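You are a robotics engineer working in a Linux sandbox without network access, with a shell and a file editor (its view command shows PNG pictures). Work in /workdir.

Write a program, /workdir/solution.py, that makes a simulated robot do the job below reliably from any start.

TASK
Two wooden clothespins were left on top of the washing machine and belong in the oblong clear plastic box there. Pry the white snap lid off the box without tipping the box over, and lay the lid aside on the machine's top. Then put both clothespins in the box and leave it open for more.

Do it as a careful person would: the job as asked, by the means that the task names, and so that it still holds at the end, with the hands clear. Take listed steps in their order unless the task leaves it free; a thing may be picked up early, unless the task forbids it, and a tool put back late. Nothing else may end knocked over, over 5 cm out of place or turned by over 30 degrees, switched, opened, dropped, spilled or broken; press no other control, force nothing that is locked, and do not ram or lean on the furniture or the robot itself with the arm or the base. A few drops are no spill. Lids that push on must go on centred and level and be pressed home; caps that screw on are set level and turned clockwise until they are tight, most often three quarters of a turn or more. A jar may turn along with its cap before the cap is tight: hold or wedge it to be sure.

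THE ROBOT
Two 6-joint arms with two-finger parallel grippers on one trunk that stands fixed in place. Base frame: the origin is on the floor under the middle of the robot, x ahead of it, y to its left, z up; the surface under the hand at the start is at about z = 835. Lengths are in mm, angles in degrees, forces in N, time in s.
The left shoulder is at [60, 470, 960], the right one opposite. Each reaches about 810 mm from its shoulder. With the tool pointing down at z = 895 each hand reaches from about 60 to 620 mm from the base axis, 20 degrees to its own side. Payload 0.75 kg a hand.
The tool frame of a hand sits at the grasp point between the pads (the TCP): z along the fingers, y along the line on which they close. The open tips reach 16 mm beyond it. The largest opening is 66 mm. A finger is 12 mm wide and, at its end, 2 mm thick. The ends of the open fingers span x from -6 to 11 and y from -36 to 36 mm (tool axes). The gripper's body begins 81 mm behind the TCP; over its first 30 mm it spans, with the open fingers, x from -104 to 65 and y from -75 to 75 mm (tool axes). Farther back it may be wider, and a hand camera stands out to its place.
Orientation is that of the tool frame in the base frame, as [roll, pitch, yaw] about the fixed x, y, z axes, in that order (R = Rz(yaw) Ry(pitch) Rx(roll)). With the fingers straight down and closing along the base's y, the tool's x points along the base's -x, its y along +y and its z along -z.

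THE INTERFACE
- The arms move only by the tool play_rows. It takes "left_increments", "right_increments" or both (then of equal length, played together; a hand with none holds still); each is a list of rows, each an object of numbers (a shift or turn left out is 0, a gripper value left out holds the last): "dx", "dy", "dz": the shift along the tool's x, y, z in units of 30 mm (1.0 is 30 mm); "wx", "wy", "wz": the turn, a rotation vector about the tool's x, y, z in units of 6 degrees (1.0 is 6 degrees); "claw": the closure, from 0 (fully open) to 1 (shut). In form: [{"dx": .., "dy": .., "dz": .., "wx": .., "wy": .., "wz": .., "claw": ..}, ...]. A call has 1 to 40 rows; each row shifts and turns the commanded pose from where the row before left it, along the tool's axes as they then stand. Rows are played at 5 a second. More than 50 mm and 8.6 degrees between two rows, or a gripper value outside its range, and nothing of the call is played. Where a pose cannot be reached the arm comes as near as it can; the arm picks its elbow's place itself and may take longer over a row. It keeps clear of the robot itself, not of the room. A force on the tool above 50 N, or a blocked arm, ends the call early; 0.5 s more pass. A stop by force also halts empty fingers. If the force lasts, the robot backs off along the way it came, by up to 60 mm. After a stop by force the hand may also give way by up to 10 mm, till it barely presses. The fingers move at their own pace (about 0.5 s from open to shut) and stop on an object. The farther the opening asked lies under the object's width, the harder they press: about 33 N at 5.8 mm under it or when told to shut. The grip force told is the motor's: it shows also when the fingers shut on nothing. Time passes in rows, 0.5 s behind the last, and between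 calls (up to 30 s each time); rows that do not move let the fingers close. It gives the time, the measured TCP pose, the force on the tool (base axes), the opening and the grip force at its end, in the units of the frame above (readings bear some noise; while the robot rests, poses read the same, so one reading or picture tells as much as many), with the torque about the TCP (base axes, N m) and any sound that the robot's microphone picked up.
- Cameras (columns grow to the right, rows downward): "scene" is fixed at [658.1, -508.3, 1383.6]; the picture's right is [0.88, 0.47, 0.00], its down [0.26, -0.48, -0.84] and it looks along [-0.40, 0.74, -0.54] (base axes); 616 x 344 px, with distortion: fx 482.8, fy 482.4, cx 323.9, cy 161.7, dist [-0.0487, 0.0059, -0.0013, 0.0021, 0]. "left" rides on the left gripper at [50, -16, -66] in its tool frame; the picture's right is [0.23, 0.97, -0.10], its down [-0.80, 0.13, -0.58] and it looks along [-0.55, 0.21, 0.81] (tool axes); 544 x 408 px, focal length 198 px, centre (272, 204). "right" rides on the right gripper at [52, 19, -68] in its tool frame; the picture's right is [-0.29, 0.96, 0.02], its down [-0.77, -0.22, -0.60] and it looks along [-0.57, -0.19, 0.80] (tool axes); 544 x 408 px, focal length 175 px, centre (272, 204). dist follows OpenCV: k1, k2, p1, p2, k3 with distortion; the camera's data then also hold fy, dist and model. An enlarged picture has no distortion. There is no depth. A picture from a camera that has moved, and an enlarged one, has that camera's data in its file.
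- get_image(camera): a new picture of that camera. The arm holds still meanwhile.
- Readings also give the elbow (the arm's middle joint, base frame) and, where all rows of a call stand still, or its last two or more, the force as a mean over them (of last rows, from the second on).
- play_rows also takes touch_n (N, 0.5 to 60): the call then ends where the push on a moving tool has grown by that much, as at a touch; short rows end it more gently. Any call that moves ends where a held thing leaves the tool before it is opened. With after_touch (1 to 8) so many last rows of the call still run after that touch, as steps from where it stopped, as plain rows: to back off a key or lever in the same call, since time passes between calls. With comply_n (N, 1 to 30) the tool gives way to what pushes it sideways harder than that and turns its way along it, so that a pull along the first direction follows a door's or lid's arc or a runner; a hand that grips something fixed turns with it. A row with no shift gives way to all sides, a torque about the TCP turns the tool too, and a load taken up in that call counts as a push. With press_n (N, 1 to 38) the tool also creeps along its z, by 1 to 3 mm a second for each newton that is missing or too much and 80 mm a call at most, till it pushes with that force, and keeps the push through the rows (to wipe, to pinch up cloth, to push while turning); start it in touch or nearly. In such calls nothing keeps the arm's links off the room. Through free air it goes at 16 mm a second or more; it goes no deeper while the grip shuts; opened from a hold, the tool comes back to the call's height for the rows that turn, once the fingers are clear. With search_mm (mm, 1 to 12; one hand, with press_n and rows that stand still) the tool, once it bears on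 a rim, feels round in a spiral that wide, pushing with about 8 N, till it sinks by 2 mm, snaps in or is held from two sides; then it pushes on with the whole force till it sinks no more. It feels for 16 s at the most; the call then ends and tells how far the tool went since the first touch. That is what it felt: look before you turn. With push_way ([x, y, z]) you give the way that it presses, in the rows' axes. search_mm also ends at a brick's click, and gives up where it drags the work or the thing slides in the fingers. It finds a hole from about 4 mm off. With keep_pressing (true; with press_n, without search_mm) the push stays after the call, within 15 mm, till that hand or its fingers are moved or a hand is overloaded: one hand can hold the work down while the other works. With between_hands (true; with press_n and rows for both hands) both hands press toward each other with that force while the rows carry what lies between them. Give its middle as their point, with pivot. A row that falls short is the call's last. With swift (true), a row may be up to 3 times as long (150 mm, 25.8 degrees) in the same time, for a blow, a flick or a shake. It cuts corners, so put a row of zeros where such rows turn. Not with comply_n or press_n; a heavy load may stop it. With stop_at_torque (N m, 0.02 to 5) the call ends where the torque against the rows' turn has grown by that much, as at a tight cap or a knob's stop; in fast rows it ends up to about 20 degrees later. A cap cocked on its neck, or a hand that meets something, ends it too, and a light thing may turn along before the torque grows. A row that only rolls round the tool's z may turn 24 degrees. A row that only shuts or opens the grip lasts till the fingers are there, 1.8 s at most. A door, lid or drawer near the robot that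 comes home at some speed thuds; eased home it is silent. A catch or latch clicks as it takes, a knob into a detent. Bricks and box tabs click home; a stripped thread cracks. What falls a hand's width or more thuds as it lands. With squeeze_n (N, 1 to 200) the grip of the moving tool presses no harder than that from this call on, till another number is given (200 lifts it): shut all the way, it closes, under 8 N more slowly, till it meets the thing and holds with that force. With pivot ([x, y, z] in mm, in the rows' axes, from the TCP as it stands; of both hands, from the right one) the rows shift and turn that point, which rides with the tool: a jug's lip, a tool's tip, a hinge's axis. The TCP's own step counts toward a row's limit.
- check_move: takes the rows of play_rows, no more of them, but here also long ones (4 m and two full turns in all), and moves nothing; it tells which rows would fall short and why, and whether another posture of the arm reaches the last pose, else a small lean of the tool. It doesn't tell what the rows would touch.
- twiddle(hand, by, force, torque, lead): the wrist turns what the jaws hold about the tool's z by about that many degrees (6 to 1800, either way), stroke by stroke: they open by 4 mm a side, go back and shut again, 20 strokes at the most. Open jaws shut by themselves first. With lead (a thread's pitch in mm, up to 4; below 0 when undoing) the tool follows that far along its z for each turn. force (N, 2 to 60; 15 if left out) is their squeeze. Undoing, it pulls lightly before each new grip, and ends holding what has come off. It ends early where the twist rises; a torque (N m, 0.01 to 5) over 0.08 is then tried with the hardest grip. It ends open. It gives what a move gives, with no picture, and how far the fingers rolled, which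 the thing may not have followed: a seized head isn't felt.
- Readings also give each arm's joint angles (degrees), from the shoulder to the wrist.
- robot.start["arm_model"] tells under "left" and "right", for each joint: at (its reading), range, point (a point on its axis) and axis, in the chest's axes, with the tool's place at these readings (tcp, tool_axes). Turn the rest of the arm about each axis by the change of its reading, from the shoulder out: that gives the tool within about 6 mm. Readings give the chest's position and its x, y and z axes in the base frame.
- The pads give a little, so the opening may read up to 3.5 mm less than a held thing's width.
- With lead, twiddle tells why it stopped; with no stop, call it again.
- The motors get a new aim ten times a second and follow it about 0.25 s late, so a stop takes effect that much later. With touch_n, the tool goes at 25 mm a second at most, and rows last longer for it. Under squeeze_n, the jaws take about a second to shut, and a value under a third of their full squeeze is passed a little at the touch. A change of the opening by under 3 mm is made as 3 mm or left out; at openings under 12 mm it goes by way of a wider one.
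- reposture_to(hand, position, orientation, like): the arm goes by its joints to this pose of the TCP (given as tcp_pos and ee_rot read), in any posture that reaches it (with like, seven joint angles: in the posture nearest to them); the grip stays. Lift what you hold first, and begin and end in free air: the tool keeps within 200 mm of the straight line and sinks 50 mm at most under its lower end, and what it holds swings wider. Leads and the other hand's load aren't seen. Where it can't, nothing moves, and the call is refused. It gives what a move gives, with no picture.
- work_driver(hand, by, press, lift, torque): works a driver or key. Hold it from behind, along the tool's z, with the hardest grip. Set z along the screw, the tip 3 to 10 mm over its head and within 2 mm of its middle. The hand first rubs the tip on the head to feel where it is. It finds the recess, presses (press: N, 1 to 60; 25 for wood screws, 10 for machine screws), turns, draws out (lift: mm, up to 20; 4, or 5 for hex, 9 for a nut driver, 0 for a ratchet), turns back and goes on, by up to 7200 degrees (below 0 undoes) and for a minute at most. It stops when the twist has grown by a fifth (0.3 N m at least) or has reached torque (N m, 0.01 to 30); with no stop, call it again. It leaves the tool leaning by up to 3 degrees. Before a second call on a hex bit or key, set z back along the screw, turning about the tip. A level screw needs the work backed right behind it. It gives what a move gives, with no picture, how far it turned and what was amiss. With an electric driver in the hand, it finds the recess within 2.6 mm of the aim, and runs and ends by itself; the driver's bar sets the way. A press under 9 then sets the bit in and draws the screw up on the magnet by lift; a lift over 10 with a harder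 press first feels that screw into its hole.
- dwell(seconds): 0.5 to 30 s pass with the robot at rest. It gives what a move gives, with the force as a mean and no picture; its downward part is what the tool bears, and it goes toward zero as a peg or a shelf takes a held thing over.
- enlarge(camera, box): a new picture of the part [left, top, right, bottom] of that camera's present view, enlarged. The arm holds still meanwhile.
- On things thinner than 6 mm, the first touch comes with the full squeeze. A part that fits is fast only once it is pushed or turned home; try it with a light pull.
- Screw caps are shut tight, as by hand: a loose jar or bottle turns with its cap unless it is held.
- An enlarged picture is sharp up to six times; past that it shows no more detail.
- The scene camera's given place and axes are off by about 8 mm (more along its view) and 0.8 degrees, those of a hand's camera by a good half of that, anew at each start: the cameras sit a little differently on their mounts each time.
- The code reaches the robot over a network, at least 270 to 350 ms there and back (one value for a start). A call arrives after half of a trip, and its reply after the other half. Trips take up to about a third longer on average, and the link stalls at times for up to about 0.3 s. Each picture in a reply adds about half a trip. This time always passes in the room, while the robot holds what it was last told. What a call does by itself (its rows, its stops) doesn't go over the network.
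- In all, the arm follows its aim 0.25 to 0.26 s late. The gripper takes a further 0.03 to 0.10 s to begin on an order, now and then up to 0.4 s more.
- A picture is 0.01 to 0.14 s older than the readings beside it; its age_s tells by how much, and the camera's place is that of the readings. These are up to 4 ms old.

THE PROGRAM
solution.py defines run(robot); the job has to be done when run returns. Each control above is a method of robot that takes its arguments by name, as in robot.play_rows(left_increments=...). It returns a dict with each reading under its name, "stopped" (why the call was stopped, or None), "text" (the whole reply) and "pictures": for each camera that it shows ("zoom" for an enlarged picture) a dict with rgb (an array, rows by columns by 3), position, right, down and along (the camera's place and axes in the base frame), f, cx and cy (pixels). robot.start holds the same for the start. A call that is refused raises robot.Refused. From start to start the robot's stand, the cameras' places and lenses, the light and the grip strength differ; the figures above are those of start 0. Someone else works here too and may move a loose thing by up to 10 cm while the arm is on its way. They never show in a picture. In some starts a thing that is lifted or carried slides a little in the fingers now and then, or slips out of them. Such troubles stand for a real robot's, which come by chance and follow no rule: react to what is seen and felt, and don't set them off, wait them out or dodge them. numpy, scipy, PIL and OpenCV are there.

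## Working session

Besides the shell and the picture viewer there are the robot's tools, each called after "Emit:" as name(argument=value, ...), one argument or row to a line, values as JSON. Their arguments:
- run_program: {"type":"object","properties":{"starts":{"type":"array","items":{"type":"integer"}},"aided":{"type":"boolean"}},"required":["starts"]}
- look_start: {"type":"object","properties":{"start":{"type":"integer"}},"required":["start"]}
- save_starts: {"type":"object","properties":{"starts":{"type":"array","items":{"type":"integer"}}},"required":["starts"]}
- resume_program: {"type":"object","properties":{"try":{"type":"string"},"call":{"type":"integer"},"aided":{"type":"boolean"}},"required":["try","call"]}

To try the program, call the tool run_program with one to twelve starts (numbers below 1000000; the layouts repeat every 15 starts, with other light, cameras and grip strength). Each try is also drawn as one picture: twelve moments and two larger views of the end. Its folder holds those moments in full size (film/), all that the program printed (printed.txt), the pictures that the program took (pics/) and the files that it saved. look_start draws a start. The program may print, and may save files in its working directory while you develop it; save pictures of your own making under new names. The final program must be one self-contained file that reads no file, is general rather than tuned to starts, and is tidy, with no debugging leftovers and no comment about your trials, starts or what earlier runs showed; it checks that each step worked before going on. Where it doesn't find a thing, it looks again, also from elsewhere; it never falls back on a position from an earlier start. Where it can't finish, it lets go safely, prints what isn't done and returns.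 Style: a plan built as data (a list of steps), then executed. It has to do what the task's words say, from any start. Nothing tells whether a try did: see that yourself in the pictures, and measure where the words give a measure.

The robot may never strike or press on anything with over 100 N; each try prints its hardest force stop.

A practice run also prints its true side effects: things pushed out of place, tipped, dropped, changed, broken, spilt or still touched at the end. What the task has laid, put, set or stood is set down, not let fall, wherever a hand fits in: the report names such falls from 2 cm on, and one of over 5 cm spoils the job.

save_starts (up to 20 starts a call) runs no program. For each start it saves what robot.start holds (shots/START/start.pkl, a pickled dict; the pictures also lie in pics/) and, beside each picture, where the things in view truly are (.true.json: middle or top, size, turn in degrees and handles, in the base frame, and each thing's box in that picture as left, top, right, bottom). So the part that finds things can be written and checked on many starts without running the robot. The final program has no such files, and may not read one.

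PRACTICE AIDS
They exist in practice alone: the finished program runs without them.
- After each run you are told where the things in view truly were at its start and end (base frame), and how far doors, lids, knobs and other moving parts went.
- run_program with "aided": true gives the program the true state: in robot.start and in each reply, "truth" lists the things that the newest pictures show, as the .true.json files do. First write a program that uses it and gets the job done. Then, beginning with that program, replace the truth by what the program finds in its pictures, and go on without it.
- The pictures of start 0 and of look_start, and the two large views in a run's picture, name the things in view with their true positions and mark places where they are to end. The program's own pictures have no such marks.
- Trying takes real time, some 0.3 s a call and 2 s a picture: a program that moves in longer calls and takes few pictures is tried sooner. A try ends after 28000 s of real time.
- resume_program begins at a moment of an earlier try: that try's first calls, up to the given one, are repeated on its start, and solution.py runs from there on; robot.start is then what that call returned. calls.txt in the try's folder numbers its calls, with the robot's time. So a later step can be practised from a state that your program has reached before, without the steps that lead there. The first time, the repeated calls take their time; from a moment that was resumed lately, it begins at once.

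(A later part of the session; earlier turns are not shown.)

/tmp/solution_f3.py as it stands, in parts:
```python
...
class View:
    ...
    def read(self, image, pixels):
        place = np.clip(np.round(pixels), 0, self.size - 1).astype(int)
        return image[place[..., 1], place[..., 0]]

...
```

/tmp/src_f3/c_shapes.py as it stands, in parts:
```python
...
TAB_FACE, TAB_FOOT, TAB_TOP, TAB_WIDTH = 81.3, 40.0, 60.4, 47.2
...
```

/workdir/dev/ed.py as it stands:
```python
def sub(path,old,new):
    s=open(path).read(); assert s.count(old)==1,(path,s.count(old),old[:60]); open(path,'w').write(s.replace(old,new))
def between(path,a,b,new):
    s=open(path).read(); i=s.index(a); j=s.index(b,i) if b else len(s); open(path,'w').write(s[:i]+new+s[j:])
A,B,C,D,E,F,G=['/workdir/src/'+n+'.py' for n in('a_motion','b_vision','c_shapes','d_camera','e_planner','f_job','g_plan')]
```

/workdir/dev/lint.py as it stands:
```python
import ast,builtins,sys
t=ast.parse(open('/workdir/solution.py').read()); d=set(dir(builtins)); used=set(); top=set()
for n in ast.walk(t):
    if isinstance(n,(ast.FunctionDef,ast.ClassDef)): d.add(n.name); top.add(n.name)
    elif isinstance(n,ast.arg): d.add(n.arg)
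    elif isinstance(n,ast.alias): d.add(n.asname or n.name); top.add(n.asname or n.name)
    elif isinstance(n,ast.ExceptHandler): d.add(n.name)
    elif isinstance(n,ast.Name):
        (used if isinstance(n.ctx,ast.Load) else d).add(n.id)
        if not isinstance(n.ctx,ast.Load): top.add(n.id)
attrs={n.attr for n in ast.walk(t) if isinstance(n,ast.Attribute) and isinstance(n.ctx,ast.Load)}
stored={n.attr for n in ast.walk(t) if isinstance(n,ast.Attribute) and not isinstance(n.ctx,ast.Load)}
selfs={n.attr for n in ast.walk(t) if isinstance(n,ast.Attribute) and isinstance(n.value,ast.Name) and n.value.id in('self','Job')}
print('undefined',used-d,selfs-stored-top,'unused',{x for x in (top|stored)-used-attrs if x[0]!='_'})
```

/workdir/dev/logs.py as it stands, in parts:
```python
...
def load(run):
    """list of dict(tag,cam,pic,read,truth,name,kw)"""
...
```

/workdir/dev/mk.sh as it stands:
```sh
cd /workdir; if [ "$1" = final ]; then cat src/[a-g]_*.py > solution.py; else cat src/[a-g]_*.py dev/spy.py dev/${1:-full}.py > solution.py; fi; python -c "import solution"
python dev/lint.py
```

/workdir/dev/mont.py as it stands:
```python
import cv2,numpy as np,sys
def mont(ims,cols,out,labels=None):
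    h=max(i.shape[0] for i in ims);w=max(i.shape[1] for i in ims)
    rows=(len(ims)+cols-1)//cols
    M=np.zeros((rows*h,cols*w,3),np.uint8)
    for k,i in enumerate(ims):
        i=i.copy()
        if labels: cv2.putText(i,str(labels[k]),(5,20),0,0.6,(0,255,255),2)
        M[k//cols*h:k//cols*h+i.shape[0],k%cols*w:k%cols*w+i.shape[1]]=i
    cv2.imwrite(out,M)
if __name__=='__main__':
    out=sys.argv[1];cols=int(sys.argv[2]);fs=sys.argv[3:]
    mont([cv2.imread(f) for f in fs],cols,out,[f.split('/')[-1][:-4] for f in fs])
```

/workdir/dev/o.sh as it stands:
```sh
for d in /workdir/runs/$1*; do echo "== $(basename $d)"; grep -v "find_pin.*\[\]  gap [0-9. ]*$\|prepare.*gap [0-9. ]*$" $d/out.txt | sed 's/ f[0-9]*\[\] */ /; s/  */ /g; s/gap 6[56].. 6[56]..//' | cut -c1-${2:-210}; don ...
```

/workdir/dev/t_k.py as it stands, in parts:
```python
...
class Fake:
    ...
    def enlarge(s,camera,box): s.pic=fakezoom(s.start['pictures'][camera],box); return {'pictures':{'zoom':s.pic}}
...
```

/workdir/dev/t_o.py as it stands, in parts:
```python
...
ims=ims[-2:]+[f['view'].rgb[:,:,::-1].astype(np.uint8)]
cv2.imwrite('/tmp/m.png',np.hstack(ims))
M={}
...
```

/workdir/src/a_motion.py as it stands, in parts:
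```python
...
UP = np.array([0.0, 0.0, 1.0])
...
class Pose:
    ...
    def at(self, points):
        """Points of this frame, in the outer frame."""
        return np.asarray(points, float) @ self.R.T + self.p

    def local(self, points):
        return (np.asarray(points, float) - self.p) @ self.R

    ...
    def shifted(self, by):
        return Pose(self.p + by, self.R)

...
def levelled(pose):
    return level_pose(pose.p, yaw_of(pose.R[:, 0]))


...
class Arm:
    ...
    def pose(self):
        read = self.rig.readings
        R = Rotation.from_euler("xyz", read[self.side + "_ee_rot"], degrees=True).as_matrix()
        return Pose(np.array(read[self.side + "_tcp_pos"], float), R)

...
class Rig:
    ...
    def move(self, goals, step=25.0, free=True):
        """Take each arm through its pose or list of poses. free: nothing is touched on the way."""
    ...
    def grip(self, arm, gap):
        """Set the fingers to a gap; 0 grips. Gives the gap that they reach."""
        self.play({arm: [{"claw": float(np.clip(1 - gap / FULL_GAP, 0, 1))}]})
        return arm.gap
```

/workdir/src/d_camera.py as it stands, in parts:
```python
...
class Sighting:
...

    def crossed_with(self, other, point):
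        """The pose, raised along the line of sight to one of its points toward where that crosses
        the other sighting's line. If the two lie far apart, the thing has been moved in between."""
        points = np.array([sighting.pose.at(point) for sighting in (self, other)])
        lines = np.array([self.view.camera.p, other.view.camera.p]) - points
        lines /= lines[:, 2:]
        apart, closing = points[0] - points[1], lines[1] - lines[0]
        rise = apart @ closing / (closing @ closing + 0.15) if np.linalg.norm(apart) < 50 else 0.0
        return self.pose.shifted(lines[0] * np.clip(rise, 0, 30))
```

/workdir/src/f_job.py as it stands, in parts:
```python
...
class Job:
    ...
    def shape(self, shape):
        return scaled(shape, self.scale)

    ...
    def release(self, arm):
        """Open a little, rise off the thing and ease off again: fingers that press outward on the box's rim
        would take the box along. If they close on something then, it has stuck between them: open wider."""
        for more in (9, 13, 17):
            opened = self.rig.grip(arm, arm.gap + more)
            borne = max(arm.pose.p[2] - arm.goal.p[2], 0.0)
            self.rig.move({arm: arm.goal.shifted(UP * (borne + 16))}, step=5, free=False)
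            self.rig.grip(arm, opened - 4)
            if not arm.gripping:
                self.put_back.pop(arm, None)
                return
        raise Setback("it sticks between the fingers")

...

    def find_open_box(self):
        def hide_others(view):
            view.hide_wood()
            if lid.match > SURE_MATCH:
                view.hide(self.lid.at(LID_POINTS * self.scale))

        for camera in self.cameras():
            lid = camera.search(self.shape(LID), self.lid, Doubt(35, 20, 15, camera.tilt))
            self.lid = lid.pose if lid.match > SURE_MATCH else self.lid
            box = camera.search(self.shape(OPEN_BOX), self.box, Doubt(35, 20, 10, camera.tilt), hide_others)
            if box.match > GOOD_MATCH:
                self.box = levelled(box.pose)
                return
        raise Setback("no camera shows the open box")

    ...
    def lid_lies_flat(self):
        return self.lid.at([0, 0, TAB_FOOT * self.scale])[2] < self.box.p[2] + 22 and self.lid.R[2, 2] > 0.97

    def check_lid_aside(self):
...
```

```bash
cd /workdir && python - <<'E'
import pickle,glob,numpy as np
np.set_printoptions(precision=0,suppress=True,linewidth=200)
res={}
for f in sorted(glob.glob('runs/04[028]*/log.pkl')):
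    truth=None; level=None; out=[]
    for name,kw,tag,d in pickle.load(open(f,'rb')):
        if 'truth' in d:
            b=[t for t in d['truth'] if t['name']=='food box' and 'centre' in t]
            if b: truth=b[0]
        for ft in kw.get('fits',[]):
            if tag in('check_lid_aside','find_open_box') and len(ft['shape'])==2 and ft['match']>0.45:
                if level is None: level=ft['guess'][0][2]
                p=ft['pose'][0]+(0,0,40); eye=ft['camera'][0]
                q=eye+(p-eye)*(level+40-eye[2])/(p[2]-eye[2])
                t=np.array(truth['centre'])
                e1=np.linalg.norm((p-t)[:2]); e2=np.linalg.norm((q-t)[:2])
                res.setdefault(kw['camera']=='scene',[]).append((e1,e2,abs(p[2]-40-truth['foot_top_z'][0]),abs(level-truth['foot_top_z'][0])))
                out.append(f"{kw['camera'][0]} dz{p[2]-40-level:+.0f} {e1:.0f}>{e2:.0f}")
    print(f.split('/')[1],' | '.join(out))
for k,v in res.items(): print('scene' if k else 'hand',len(v),np.mean(v,0).round(1).tolist(),np.max(v,0))
E
```

```text
040_start18 s dz+6 6>5 | s dz+6 6>5 | s dz+6 6>5 | s dz+6 7>5
040_start302 s dz-12 11>7 | s dz-9 10>7 | s dz-12 12>7 | s dz-11 11>6 | s dz-11 11>6 | s dz-32 25>5
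040_start312 s dz-6 10>9 | s dz-6 10>9 | s dz-13 15>10
040_start5003 s dz+2 3>3 | s dz-8 151>152 | s dz+3 3>3 | s dz-8 154>155 | s dz+1 2>2 | s dz-4 151>151
040_start5015 l dz+2 20>22 | l dz+2 20>22 | l dz+2 21>22
040_start5076 s dz-4 5>5 | s dz-4 5>5 | s dz-4 5>5 | s dz-4 5>5
040_start5082 l dz+8 19>25 | l dz+8 18>25 | l dz+10 19>28 | l dz+10 19>28 | l dz+7 20>27
040_start999999 s dz-6 2>1 | s dz-6 2>1 | s dz-14 5>2
042_start5068 r dz+8 11>16 | r dz+8 13>17 | r dz+2 13>14 | r dz+8 12>17
042_start5082 l dz+9 17>25 | l dz+9 17>25 | l dz+8 17>24
042_start5095 l dz-8 19>18 | l dz-8 19>18 | l dz-8 19>18
042_start5111 l dz-3 10>9 | l dz-3 10>9 | l dz-3 10>9 | l dz-4 9>8 | l dz-3 9>8 | r dz-7 4>8
042_start5119 l dz-3 11>12 | l dz-3 11>11 | l dz-10 9>9
048_start127 s dz-17 24>5 | s dz+9 5>8 | s dz-15 22>3 | s dz+11 7>9 | s dz-9 10>5 | s dz-0 7>7 | s dz-4 5>6 | s dz+7 4>8
048_start302 s dz-14 11>6 | s dz-9 9>6 | s dz-14 11>6 | s dz-14 11>6
048_start312 s dz-9 11>9 | s dz-8 11>9 | s dz-9 12>9
048_start600 s dz+7 13>19 | s dz+7 13>19 | s dz+7 13>19
048_start604 s dz+16 18>4 | s dz+16 18>4 | s dz+16 18>4
048_start606 s dz-23 19>2
scene 48 [18.9, 15.5, 10.2, 2.8] [154. 155.  34.   8.]
hand 27 [14.6, 17.6, 2.6, 4.8] [21. 28. 13.  8.]
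```

```bash
cd /workdir/dev && python - <<'E'
from ed import *
sub(D,'''    def crossed_with(self, other, point):''','''    def at_height(self, height):
        """The pose, moved along the line of sight to that height."""
        line = self.view.camera.p - self.pose.p
        return self.pose.shifted(line * (height - self.pose.p[2]) / line[2])

    def crossed_with(self, other, point):''')
sub(F,'''    def find_open_box(self):
''','''    def find_open_box(self):
        """The far scene camera judges distance poorly, so there the box keeps its known height."""
''')
sub(F,'''                self.box = levelled(box.pose)
''','''                self.box = levelled(box.pose if camera.arm else box.at_height(self.box.p[2]))
''')
sub(F,'''        return self.lid.at([0, 0, TAB_FOOT * self.scale])[2] < self.box.p[2] + 22 and self.lid.R[2, 2] > 0.97
''','''        along, across, height = self.box.local(self.lid.at(UP * TAB_FOOT * self.scale))
        on_box = abs(along) < 140 and abs(across) < 80 and height > 22
        return self.lid.R[2, 2] > 0.97 and not on_box
''')
sub(F,'''            opened = self.rig.grip(arm, arm.gap + more)
            borne = max(arm.pose.p[2] - arm.goal.p[2], 0.0)
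            self.rig.move({arm: arm.goal.shifted(UP * (borne + 16))}, step=5, free=False)
''','''            clear = arm.goal.shifted(UP * (max(arm.pose.p[2] - arm.goal.p[2], 0.0) + 15))
            opened = self.rig.grip(arm, arm.gap + more)
            self.rig.move({arm: clear}, step=5, free=False)
''')
E
cd .. && sh dev/mk.sh && ls runs/043_start604/film && python - <<'E'
import cv2,glob,numpy as np
fs=sorted(glob.glob('runs/043_start604/film/*.png'))
ims=[]
for f in fs:
    im=cv2.imread(f); h,w=im.shape[:2]
    c=cv2.resize(im[int(h*.42):int(h*.92),int(w*.38):int(w*.72)],(400,330),interpolation=cv2.INTER_CUBIC)
    for y in(130,200): cv2.line(c,(90,y),(250,y),(0,0,255),1)
    cv2.putText(c,f.split('_')[-1],(5,20),0,.6,(0,255,255),2); ims.append(c)
cv2.imwrite('/tmp/m.png',np.vstack([np.hstack(ims[i:i+4]) for i in(0,4,8)]))
E
```

```text
undefined set() set() unused {'time', 'thing'}
00_0s.png
01_23s.png
02_36s.png
03_56s.png
04_71s.png
05_89s.png
06_100s.png
07_122s.png
08_137s.png
09_169s.png
10_190s.png
11_212s.png
```

View /tmp/m.png

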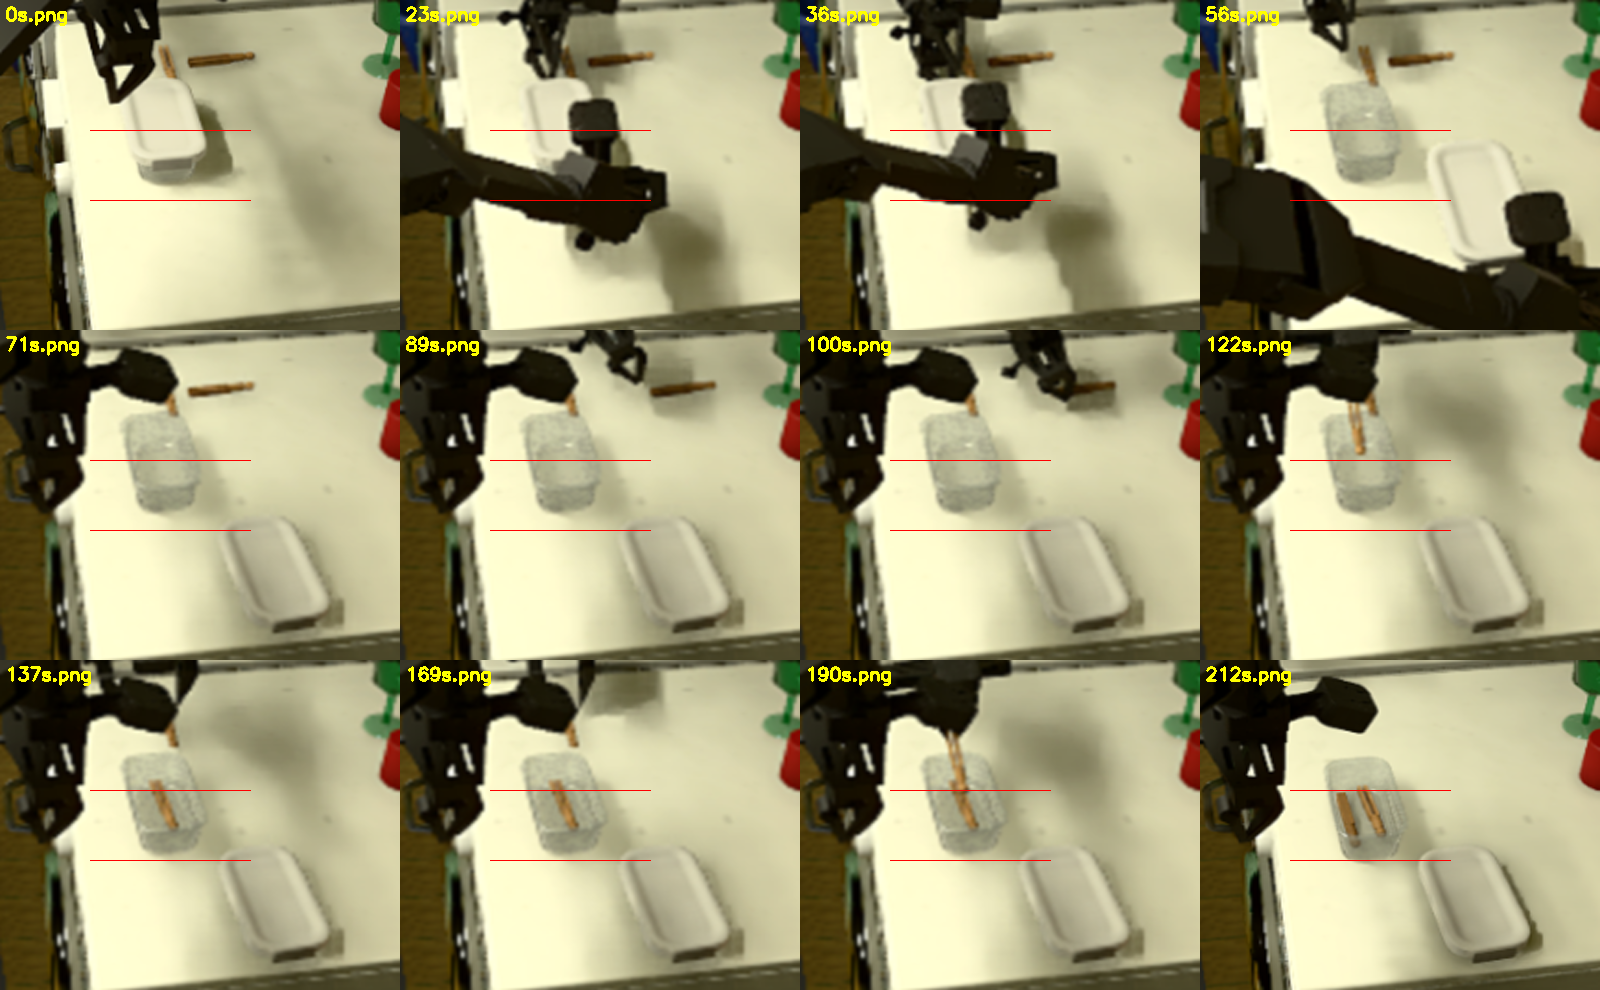

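```bash
cd /workdir && awk '$2>112 && $2<140' runs/043_start604/calls.txt | tr '\n' ';'; sh dev/o.sh 048_start604 200 | grep -E "grip|straddle|pick|carry|stow"; cat > /tmp/diag.py <<'E'
def run(robot):
    s = robot.start
    print([l for l in s.get("text").split("\n") if not l.startswith(("right", "chest", "left_joint", "left_elbow", "left joints"))])
    p = robot.get_image(camera="left")
    p = robot.enlarge(camera="scene", box=[230, 130, 430, 260])
    print("   ", [(t["name"][-3:], t["centre"], t["yaw"], t.get("tilt"), t.get("foot_top_z")) for t in p["truth"] if t["name"][-3:] in ("pin", "box") and "centre" in t])
E
cp /tmp/diag.py solution.py
```

```text
53 115.3 s play_rows;54 115.7 s enlarge;55 121.2 s play_rows;56 121.6 s enlarge;57 129.1 s play_rows;58 130.3 s play_rows;59 131.9 s play_rows;60 135.4 s play_rows;61 136.7 s play_rows;62 137.1 s enlarge;63 137.7 s enlarge;#39-38 t84 choose_grip left 64 30 0 9  
#39-52 t113 straddle_pin f15[98, 99] touch=-6.0 gap 37.7 65.9 
#53-56 t120 pick_pin overh=16.0 gap 12.2 65.9 box[402,-51,873]y84t0 pin[458,116,851]y85t0 pin[536,118,967]y177t1 
#57-60 t131 carry_pin f17[0.66, 0.62] gap 12.2 65.9 
#61-67 t147 stow_pin  box[402,-53,873]y84t0 pin[458,116,851]y85t0 pin[401,-53,855]y89t0 
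#75-74 t160 choose_grip left 64 30 0 10  
#75-86 t184 straddle_pin f21[103, 106] touch=-0.85 gap 41.1 65.9 
#87-90 t190 pick_pin overh=22.0 gap 12.2 65.9 box[402,-53,873]y84t0 pin[455,114,972]y83t3 pin[401,-53,855]y89t0 
#91-94 t198 carry_pin f23[0.69, 0.62] gap 12.2 65.9 
#95-101 t215 stow_pin  box[402,-53,873]y84t0 pin[407,-61,867]y89t10 pin[401,-61,855]y87t0 
```

Emit:
resume_program(
  try="043_start604",
  call=57,
  aided=true,
)

```text
start 604: the program ran to its end; ended at 130 s after 2 calls; force stops 0; side effects: clothespin is still touched; picture: runs/049_start604/film.png
truly, at the start (base frame, mm): food box middle [402.0, -52.0, 873.0], turned 85.0 degrees; wooden clothespin middle [458.0, 116.0, 851.0], turned 85.0 degrees; wooden clothespin middle [538.0, 118.0, 851.0], turned 178.0 degrees; lid middle [402.0, -52.0, 900.0], turned 85.0 degrees; washing machine power button middle [274.0, -170.0, 755.0], slid to -0.0 (shut 0.0, open 2.0); washing machine program dial middle [281.0, -15.0, 771.0], turned to -0.0 degrees (shut 0.0, open 315.0); washing machine start button middle [264.0, -275.0, 755.0], slid to -0.0 (shut 0.0, open 2.0); washing machine soap drawer middle [389.0, 156.0, 764.0], slid to 0.0 (shut 0.0, open 200.0)
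truly, at the end (base frame, mm): food box middle [400.0, -78.0, 873.0], turned 84.0 degrees; food box top [400.0, -78.0, 848.0], turned 84.0 degrees; wooden clothespin middle [404.0, -59.0, 870.0], turned 87.0 degrees; washing machine program dial middle [281.0, -15.0, 771.0], turned to -0.0 degrees (shut 0.0, open 315.0); washing machine soap drawer middle [389.0, 156.0, 764.0], slid to 0.0 (shut 0.0, open 200.0); lid middle [479.0, -247.0, 862.0], turned 88.0 degrees; washing machine power button middle [274.0, -170.0, 755.0], slid to -0.0 (shut 0.0, open 2.0); pillar candle middle [731.0, -64.0, 882.0], turned 59.0 degrees; green goblet middle [763.0, 54.0, 919.0], turned 176.0 degrees; peaches jar middle [758.0, -282.0, 927.0], turned 143.0 degrees
truly, parts that move: washing machine power button slides from 0 (shut) to 2 (open) mm: -0 at the start, -0 to -0 on the way, -0 at the end; washing machine program dial turns from 0 (shut) to 315 (open) degrees: -0 at the start, -0 to -0 on the way, -0 at the end; washing machine start button slides from 0 (shut) to 2 (open) mm: -0 at the start, -0 to -0 on the way, -0 at the end; washing machine soap drawer slides from 0 (shut) to 200 (open) mm: 0 at the start, 0 to 0 on the way, 0 at the end
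['time: 129.1', 'left_tcp_pos: [407.0, -20.5, 897.0]', 'left_ee_rot: [176.1, 8.1, 87.6]', 'left_ft_force: [3.1, -3.0, 9.8]', 'left_ft_torque: [0.11, 0.31, -0.07]', 'left_finger_gap: 12.2', 'left_grip_force: 22.9']
    [('box', [400.0, -78.0, 873.0], 84.0, 0, [844.0, 901.0]), ('pin', [458.0, 116.0, 851.0], 85.0, 0, [844.0, 858.0]), ('pin', [404.0, -59.0, 870.0], 87.0, 22, [846.0, 895.0])]
```

```bash
cd /workdir && ls runs/049_start604/pics | tail; ls runs/043_start604/pics | grep png | tr '\n' ' '; python - <<'E'
import pickle,glob,numpy as np
np.set_printoptions(precision=0,suppress=True,linewidth=200)
for name,kw,tag,d in pickle.load(open('runs/048_start604/log.pkl','rb')):
    if tag in('carry_pin','stow_pin'):
        print(tag,name,d.get('left_tcp_pos'),d.get('left_ee_rot'),[(f['guess'][0],f['pose'][0],f['pose'][1][:,2]*57) for f in kw.get('fits',[])])
E
```

```text
078_left.json
078_left.png
079_zoom.json
079_zoom.png
000_left.png 000_right.png 000_scene.png 001_zoom.png 002_zoom.png 003_zoom.png 004_zoom.png 008_zoom.png 009_zoom.png 012_zoom.png 013_zoom.png 018_zoom.png 028_zoom.png 037_zoom.png 038_zoom.png 039_zoom.png 040_zoom.png 042_zoom.png 045_zoom.png 047_zoom.png 050_zoom.png 052_zoom.png 067_zoom.png 071_zoom.png 073_zoom.png 082_zoom.png 083_zoom.png 085_zoom.png 086_zoom.png 088_zoom.png 090_zoom.png 093_zoom.png 095_zoom.png 109_zoom.png 112_zoom.png 115_zoom.png 122_zoom.png 123_zoom.png carry_pin play_rows [402.2, 16.6, 1026.6] [180.0, 13.0, 83.8] []
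carry_pin enlarge None None [(array([393., -67., 841.]), array([404., -45., 841.]), array([-2., -0., 57.]))]
carry_pin play_rows [402.1, -0.4, 970.1] [178.4, 8.4, 87.0] []
carry_pin enlarge None None [(array([404., -45., 841.]), array([403., -45., 842.]), array([ 2., -0., 57.]))]
stow_pin play_rows [405.4, -16.7, 890.0] [-178.8, 9.2, 87.9] []
stow_pin play_rows [404.1, -16.7, 883.9] [-178.4, 8.8, 87.9] []
stow_pin play_rows [404.2, -16.9, 897.6] [-178.3, 8.7, 87.8] []
stow_pin play_rows [404.6, -16.9, 903.1] [-178.5, 8.6, 87.7] []
stow_pin play_rows [408.5, 14.7, 999.4] [-178.5, 9.0, 87.9] []
stow_pin play_rows [407.6, 15.3, 1001.7] [-178.5, 9.1, 87.9] []
stow_pin enlarge None None []
carry_pin play_rows [402.6, 12.0, 1026.6] [-179.8, 12.8, 84.4] []
carry_pin enlarge None None [(array([394., -69., 843.]), array([404., -47., 841.]), array([-2., -1., 57.]))]
carry_pin play_rows [401.3, -3.5, 969.0] [178.4, 8.0, 87.5] []
carry_pin enlarge None None [(array([404., -47., 841.]), array([407., -48., 839.]), array([-3., -2., 57.]))]
stow_pin play_rows [409.5, -26.5, 885.2] [176.5, 11.5, 86.8] []
stow_pin play_rows [408.0, -25.8, 876.0] [177.0, 10.9, 86.9] []
stow_pin play_rows [407.2, -26.1, 891.1] [177.4, 10.6, 86.8] []
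stow_pin play_rows [407.0, -25.7, 891.0] [177.4, 10.5, 86.8] []
stow_pin play_rows [402.5, 7.9, 987.2] [177.3, 10.3, 86.8] []
stow_pin play_rows [402.0, 9.0, 986.7] [177.7, 10.4, 87.0] []
stow_pin enlarge None None []
```

```bash
cd /workdir && R=runs/043_start604/pics; python dev/mont.py /tmp/m.png 3 $R/052_zoom.png $R/067_zoom.png $R/071_zoom.png $R/073_zoom.png runs/049_start604/pics/078_left.png runs/049_start604/pics/079_zoom.png
```

```text
(no output)
```

View /tmp/m.png

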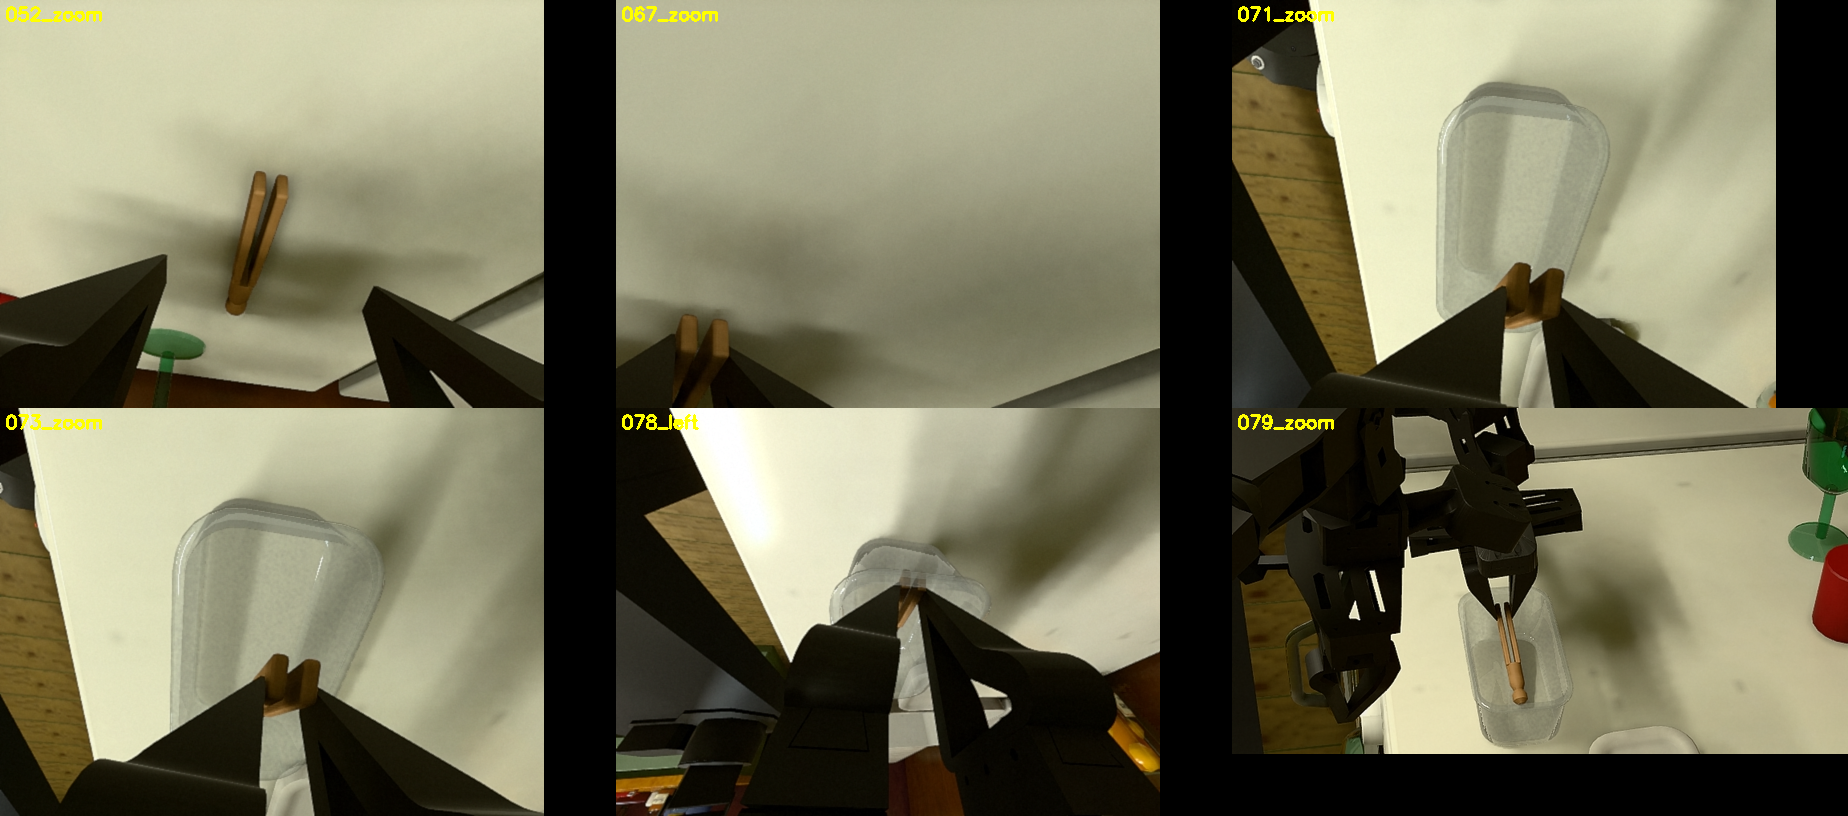

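```bash
cd /workdir && cp /tmp/solution_f3.py solution.py && python - <<'E'
import pickle,glob,numpy as np
from scipy.spatial.transform import Rotation as Ro
for f in sorted(glob.glob('runs/*/log.pkl')):
    if int(f.split('/')[1][:3])<20: continue
    out=[]; read=None
    for name,kw,tag,d in pickle.load(open(f,'rb')):
        if 'left_tcp_pos' in d: read=d
        if name=='enlarge' and tag in('pick_pin','carry_pin') and 'truth' in d:
            side=min(('left','right'),key=lambda s:read[s+'_finger_gap'])
            tcp=np.array(read[side+'_tcp_pos']); R=Ro.from_euler('xyz',read[side+'_ee_rot'],degrees=True).as_matrix()
            pins=[t for t in d['truth'] if 'pin' in t['name'] and 'centre' in t]
            if not pins: continue
            t=min(pins,key=lambda t:np.linalg.norm(t['centre']-tcp))
            h=np.diff(t['foot_top_z'])[0]; inc=np.degrees(np.arcsin(np.clip((h-13)/(t['size'][0]-6),-1,1)))
            dip=90-np.degrees(np.arcsin(-R[2,0]))
            out.append(f"{'| ' if tag=='pick_pin' else ''}{dip-inc:.0f}")
    if out: print(f.split('/')[1],' '.join(out))
E
```

```text
020_start0 | 79
020_start12 | 89
020_start3 | 89
021_start0 | 89 | 89 | 80 | 80
021_start12 | 89 | 89 | 89 | 89 | 89 | 89 | 89 | 89 | 89 | 89 | 89 | 89 | 89 | 89
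021_start3 | 89 | 89 | 89 | 89
023_start12 | 51 | 50
023_start17 | 47 | 34
023_start20 | 55 | 57
023_start21 | 86 | 63
023_start25 | 46 | 51
024_start0 | 50 | 79 | 79
024_start16 | 85 | 89
024_start19 | 72 | 71
024_start5 | 89 | 87 | 89
026_start101 | 42 41 41 | 44 42 42
026_start103 | 47 48 48 | 48 50 50
026_start104 | 57 53 54
026_start107 | 78 78 79 | 71 74 74
026_start108 | 87 85 86 | 70 68 66
027_start104 | 46 47 48 | 52 49 49
027_start107 | 80 78 79 | 50 55 55
027_start109 | 71 71 71 | 72 67 64
027_start110 | 62 58 57 | 62 61 61
027_start111 | 51 48 48 | 37 36 36
027_start112 | 63 63 63 | 63 65 64
029_start113 | 79 74 74 | 77 77 77
029_start117 | 47 44 44 | 51 59 59
029_start119 | 47 47 50 | 48 45 46
029_start124 | 71 71 71 | 71 71 71
029_start125 | 51 48 48 | 51 48 49
029_start127 | 56 54 55 | 62 67 66
030_start108 | 86 83 83 | 71 | 72 65 62
030_start119 | 47 47 49 | 48 45 46
030_start124 | 70 71 72 | 71 70 71
030_start125 | 50 48 47 | 50 48 49
031_start0 | 79 | 79 78 78 | 79 79 79
031_start16 | 51 | 52 51 51 | 51 42 42
031_start5 | 89 | 89 89 89 | 50 48 48
033_start304 | 63 63 63 | 72 71 71
033_start310 | 46 45 46 | 66 59 60
033_start312 | 46 45 45 45 | 46 56 55
033_start313 | 51 52 52 | 51 54 53
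040_start18 | 62 61 61 | 62 59 59
040_start302 | 81 79 79 | 87 | 85 91 90
040_start312 | 46 40 37 | 51 34 35
040_start5003 | 79 79 79 | 79 77 77
040_start5015 | 51 48 46 | 46 44 44
040_start5076 | 51 46 47 | 51 49 48
040_start5082 | 47 45 44 | 47 55 54
040_start999999 | 63 42 42 | 55 55 56
042_start5068 | 51 52 52 | 51 53 53
042_start5082 | 47 45 45 | 46 55 55
042_start5095 | 47 46 46 | 48 41 41
042_start5111 | 87 52 51 | 56 | 62 | 64 60 60
042_start5119 | 71 71 72 | 72 71 70
048_start127 | 51 51 51 | 63 67 67
048_start302 | 79 78 78 | 74 78 78
048_start312 | 50 49 49 | 55 58 58
048_start600 | 79 78 77 | 79 79 79
048_start604 | 64 61 60 | 63 62 61
```

```bash
cd /workdir && sh dev/mk.sh
```

```text
undefined set() set() unused {'time', 'thing'}
```

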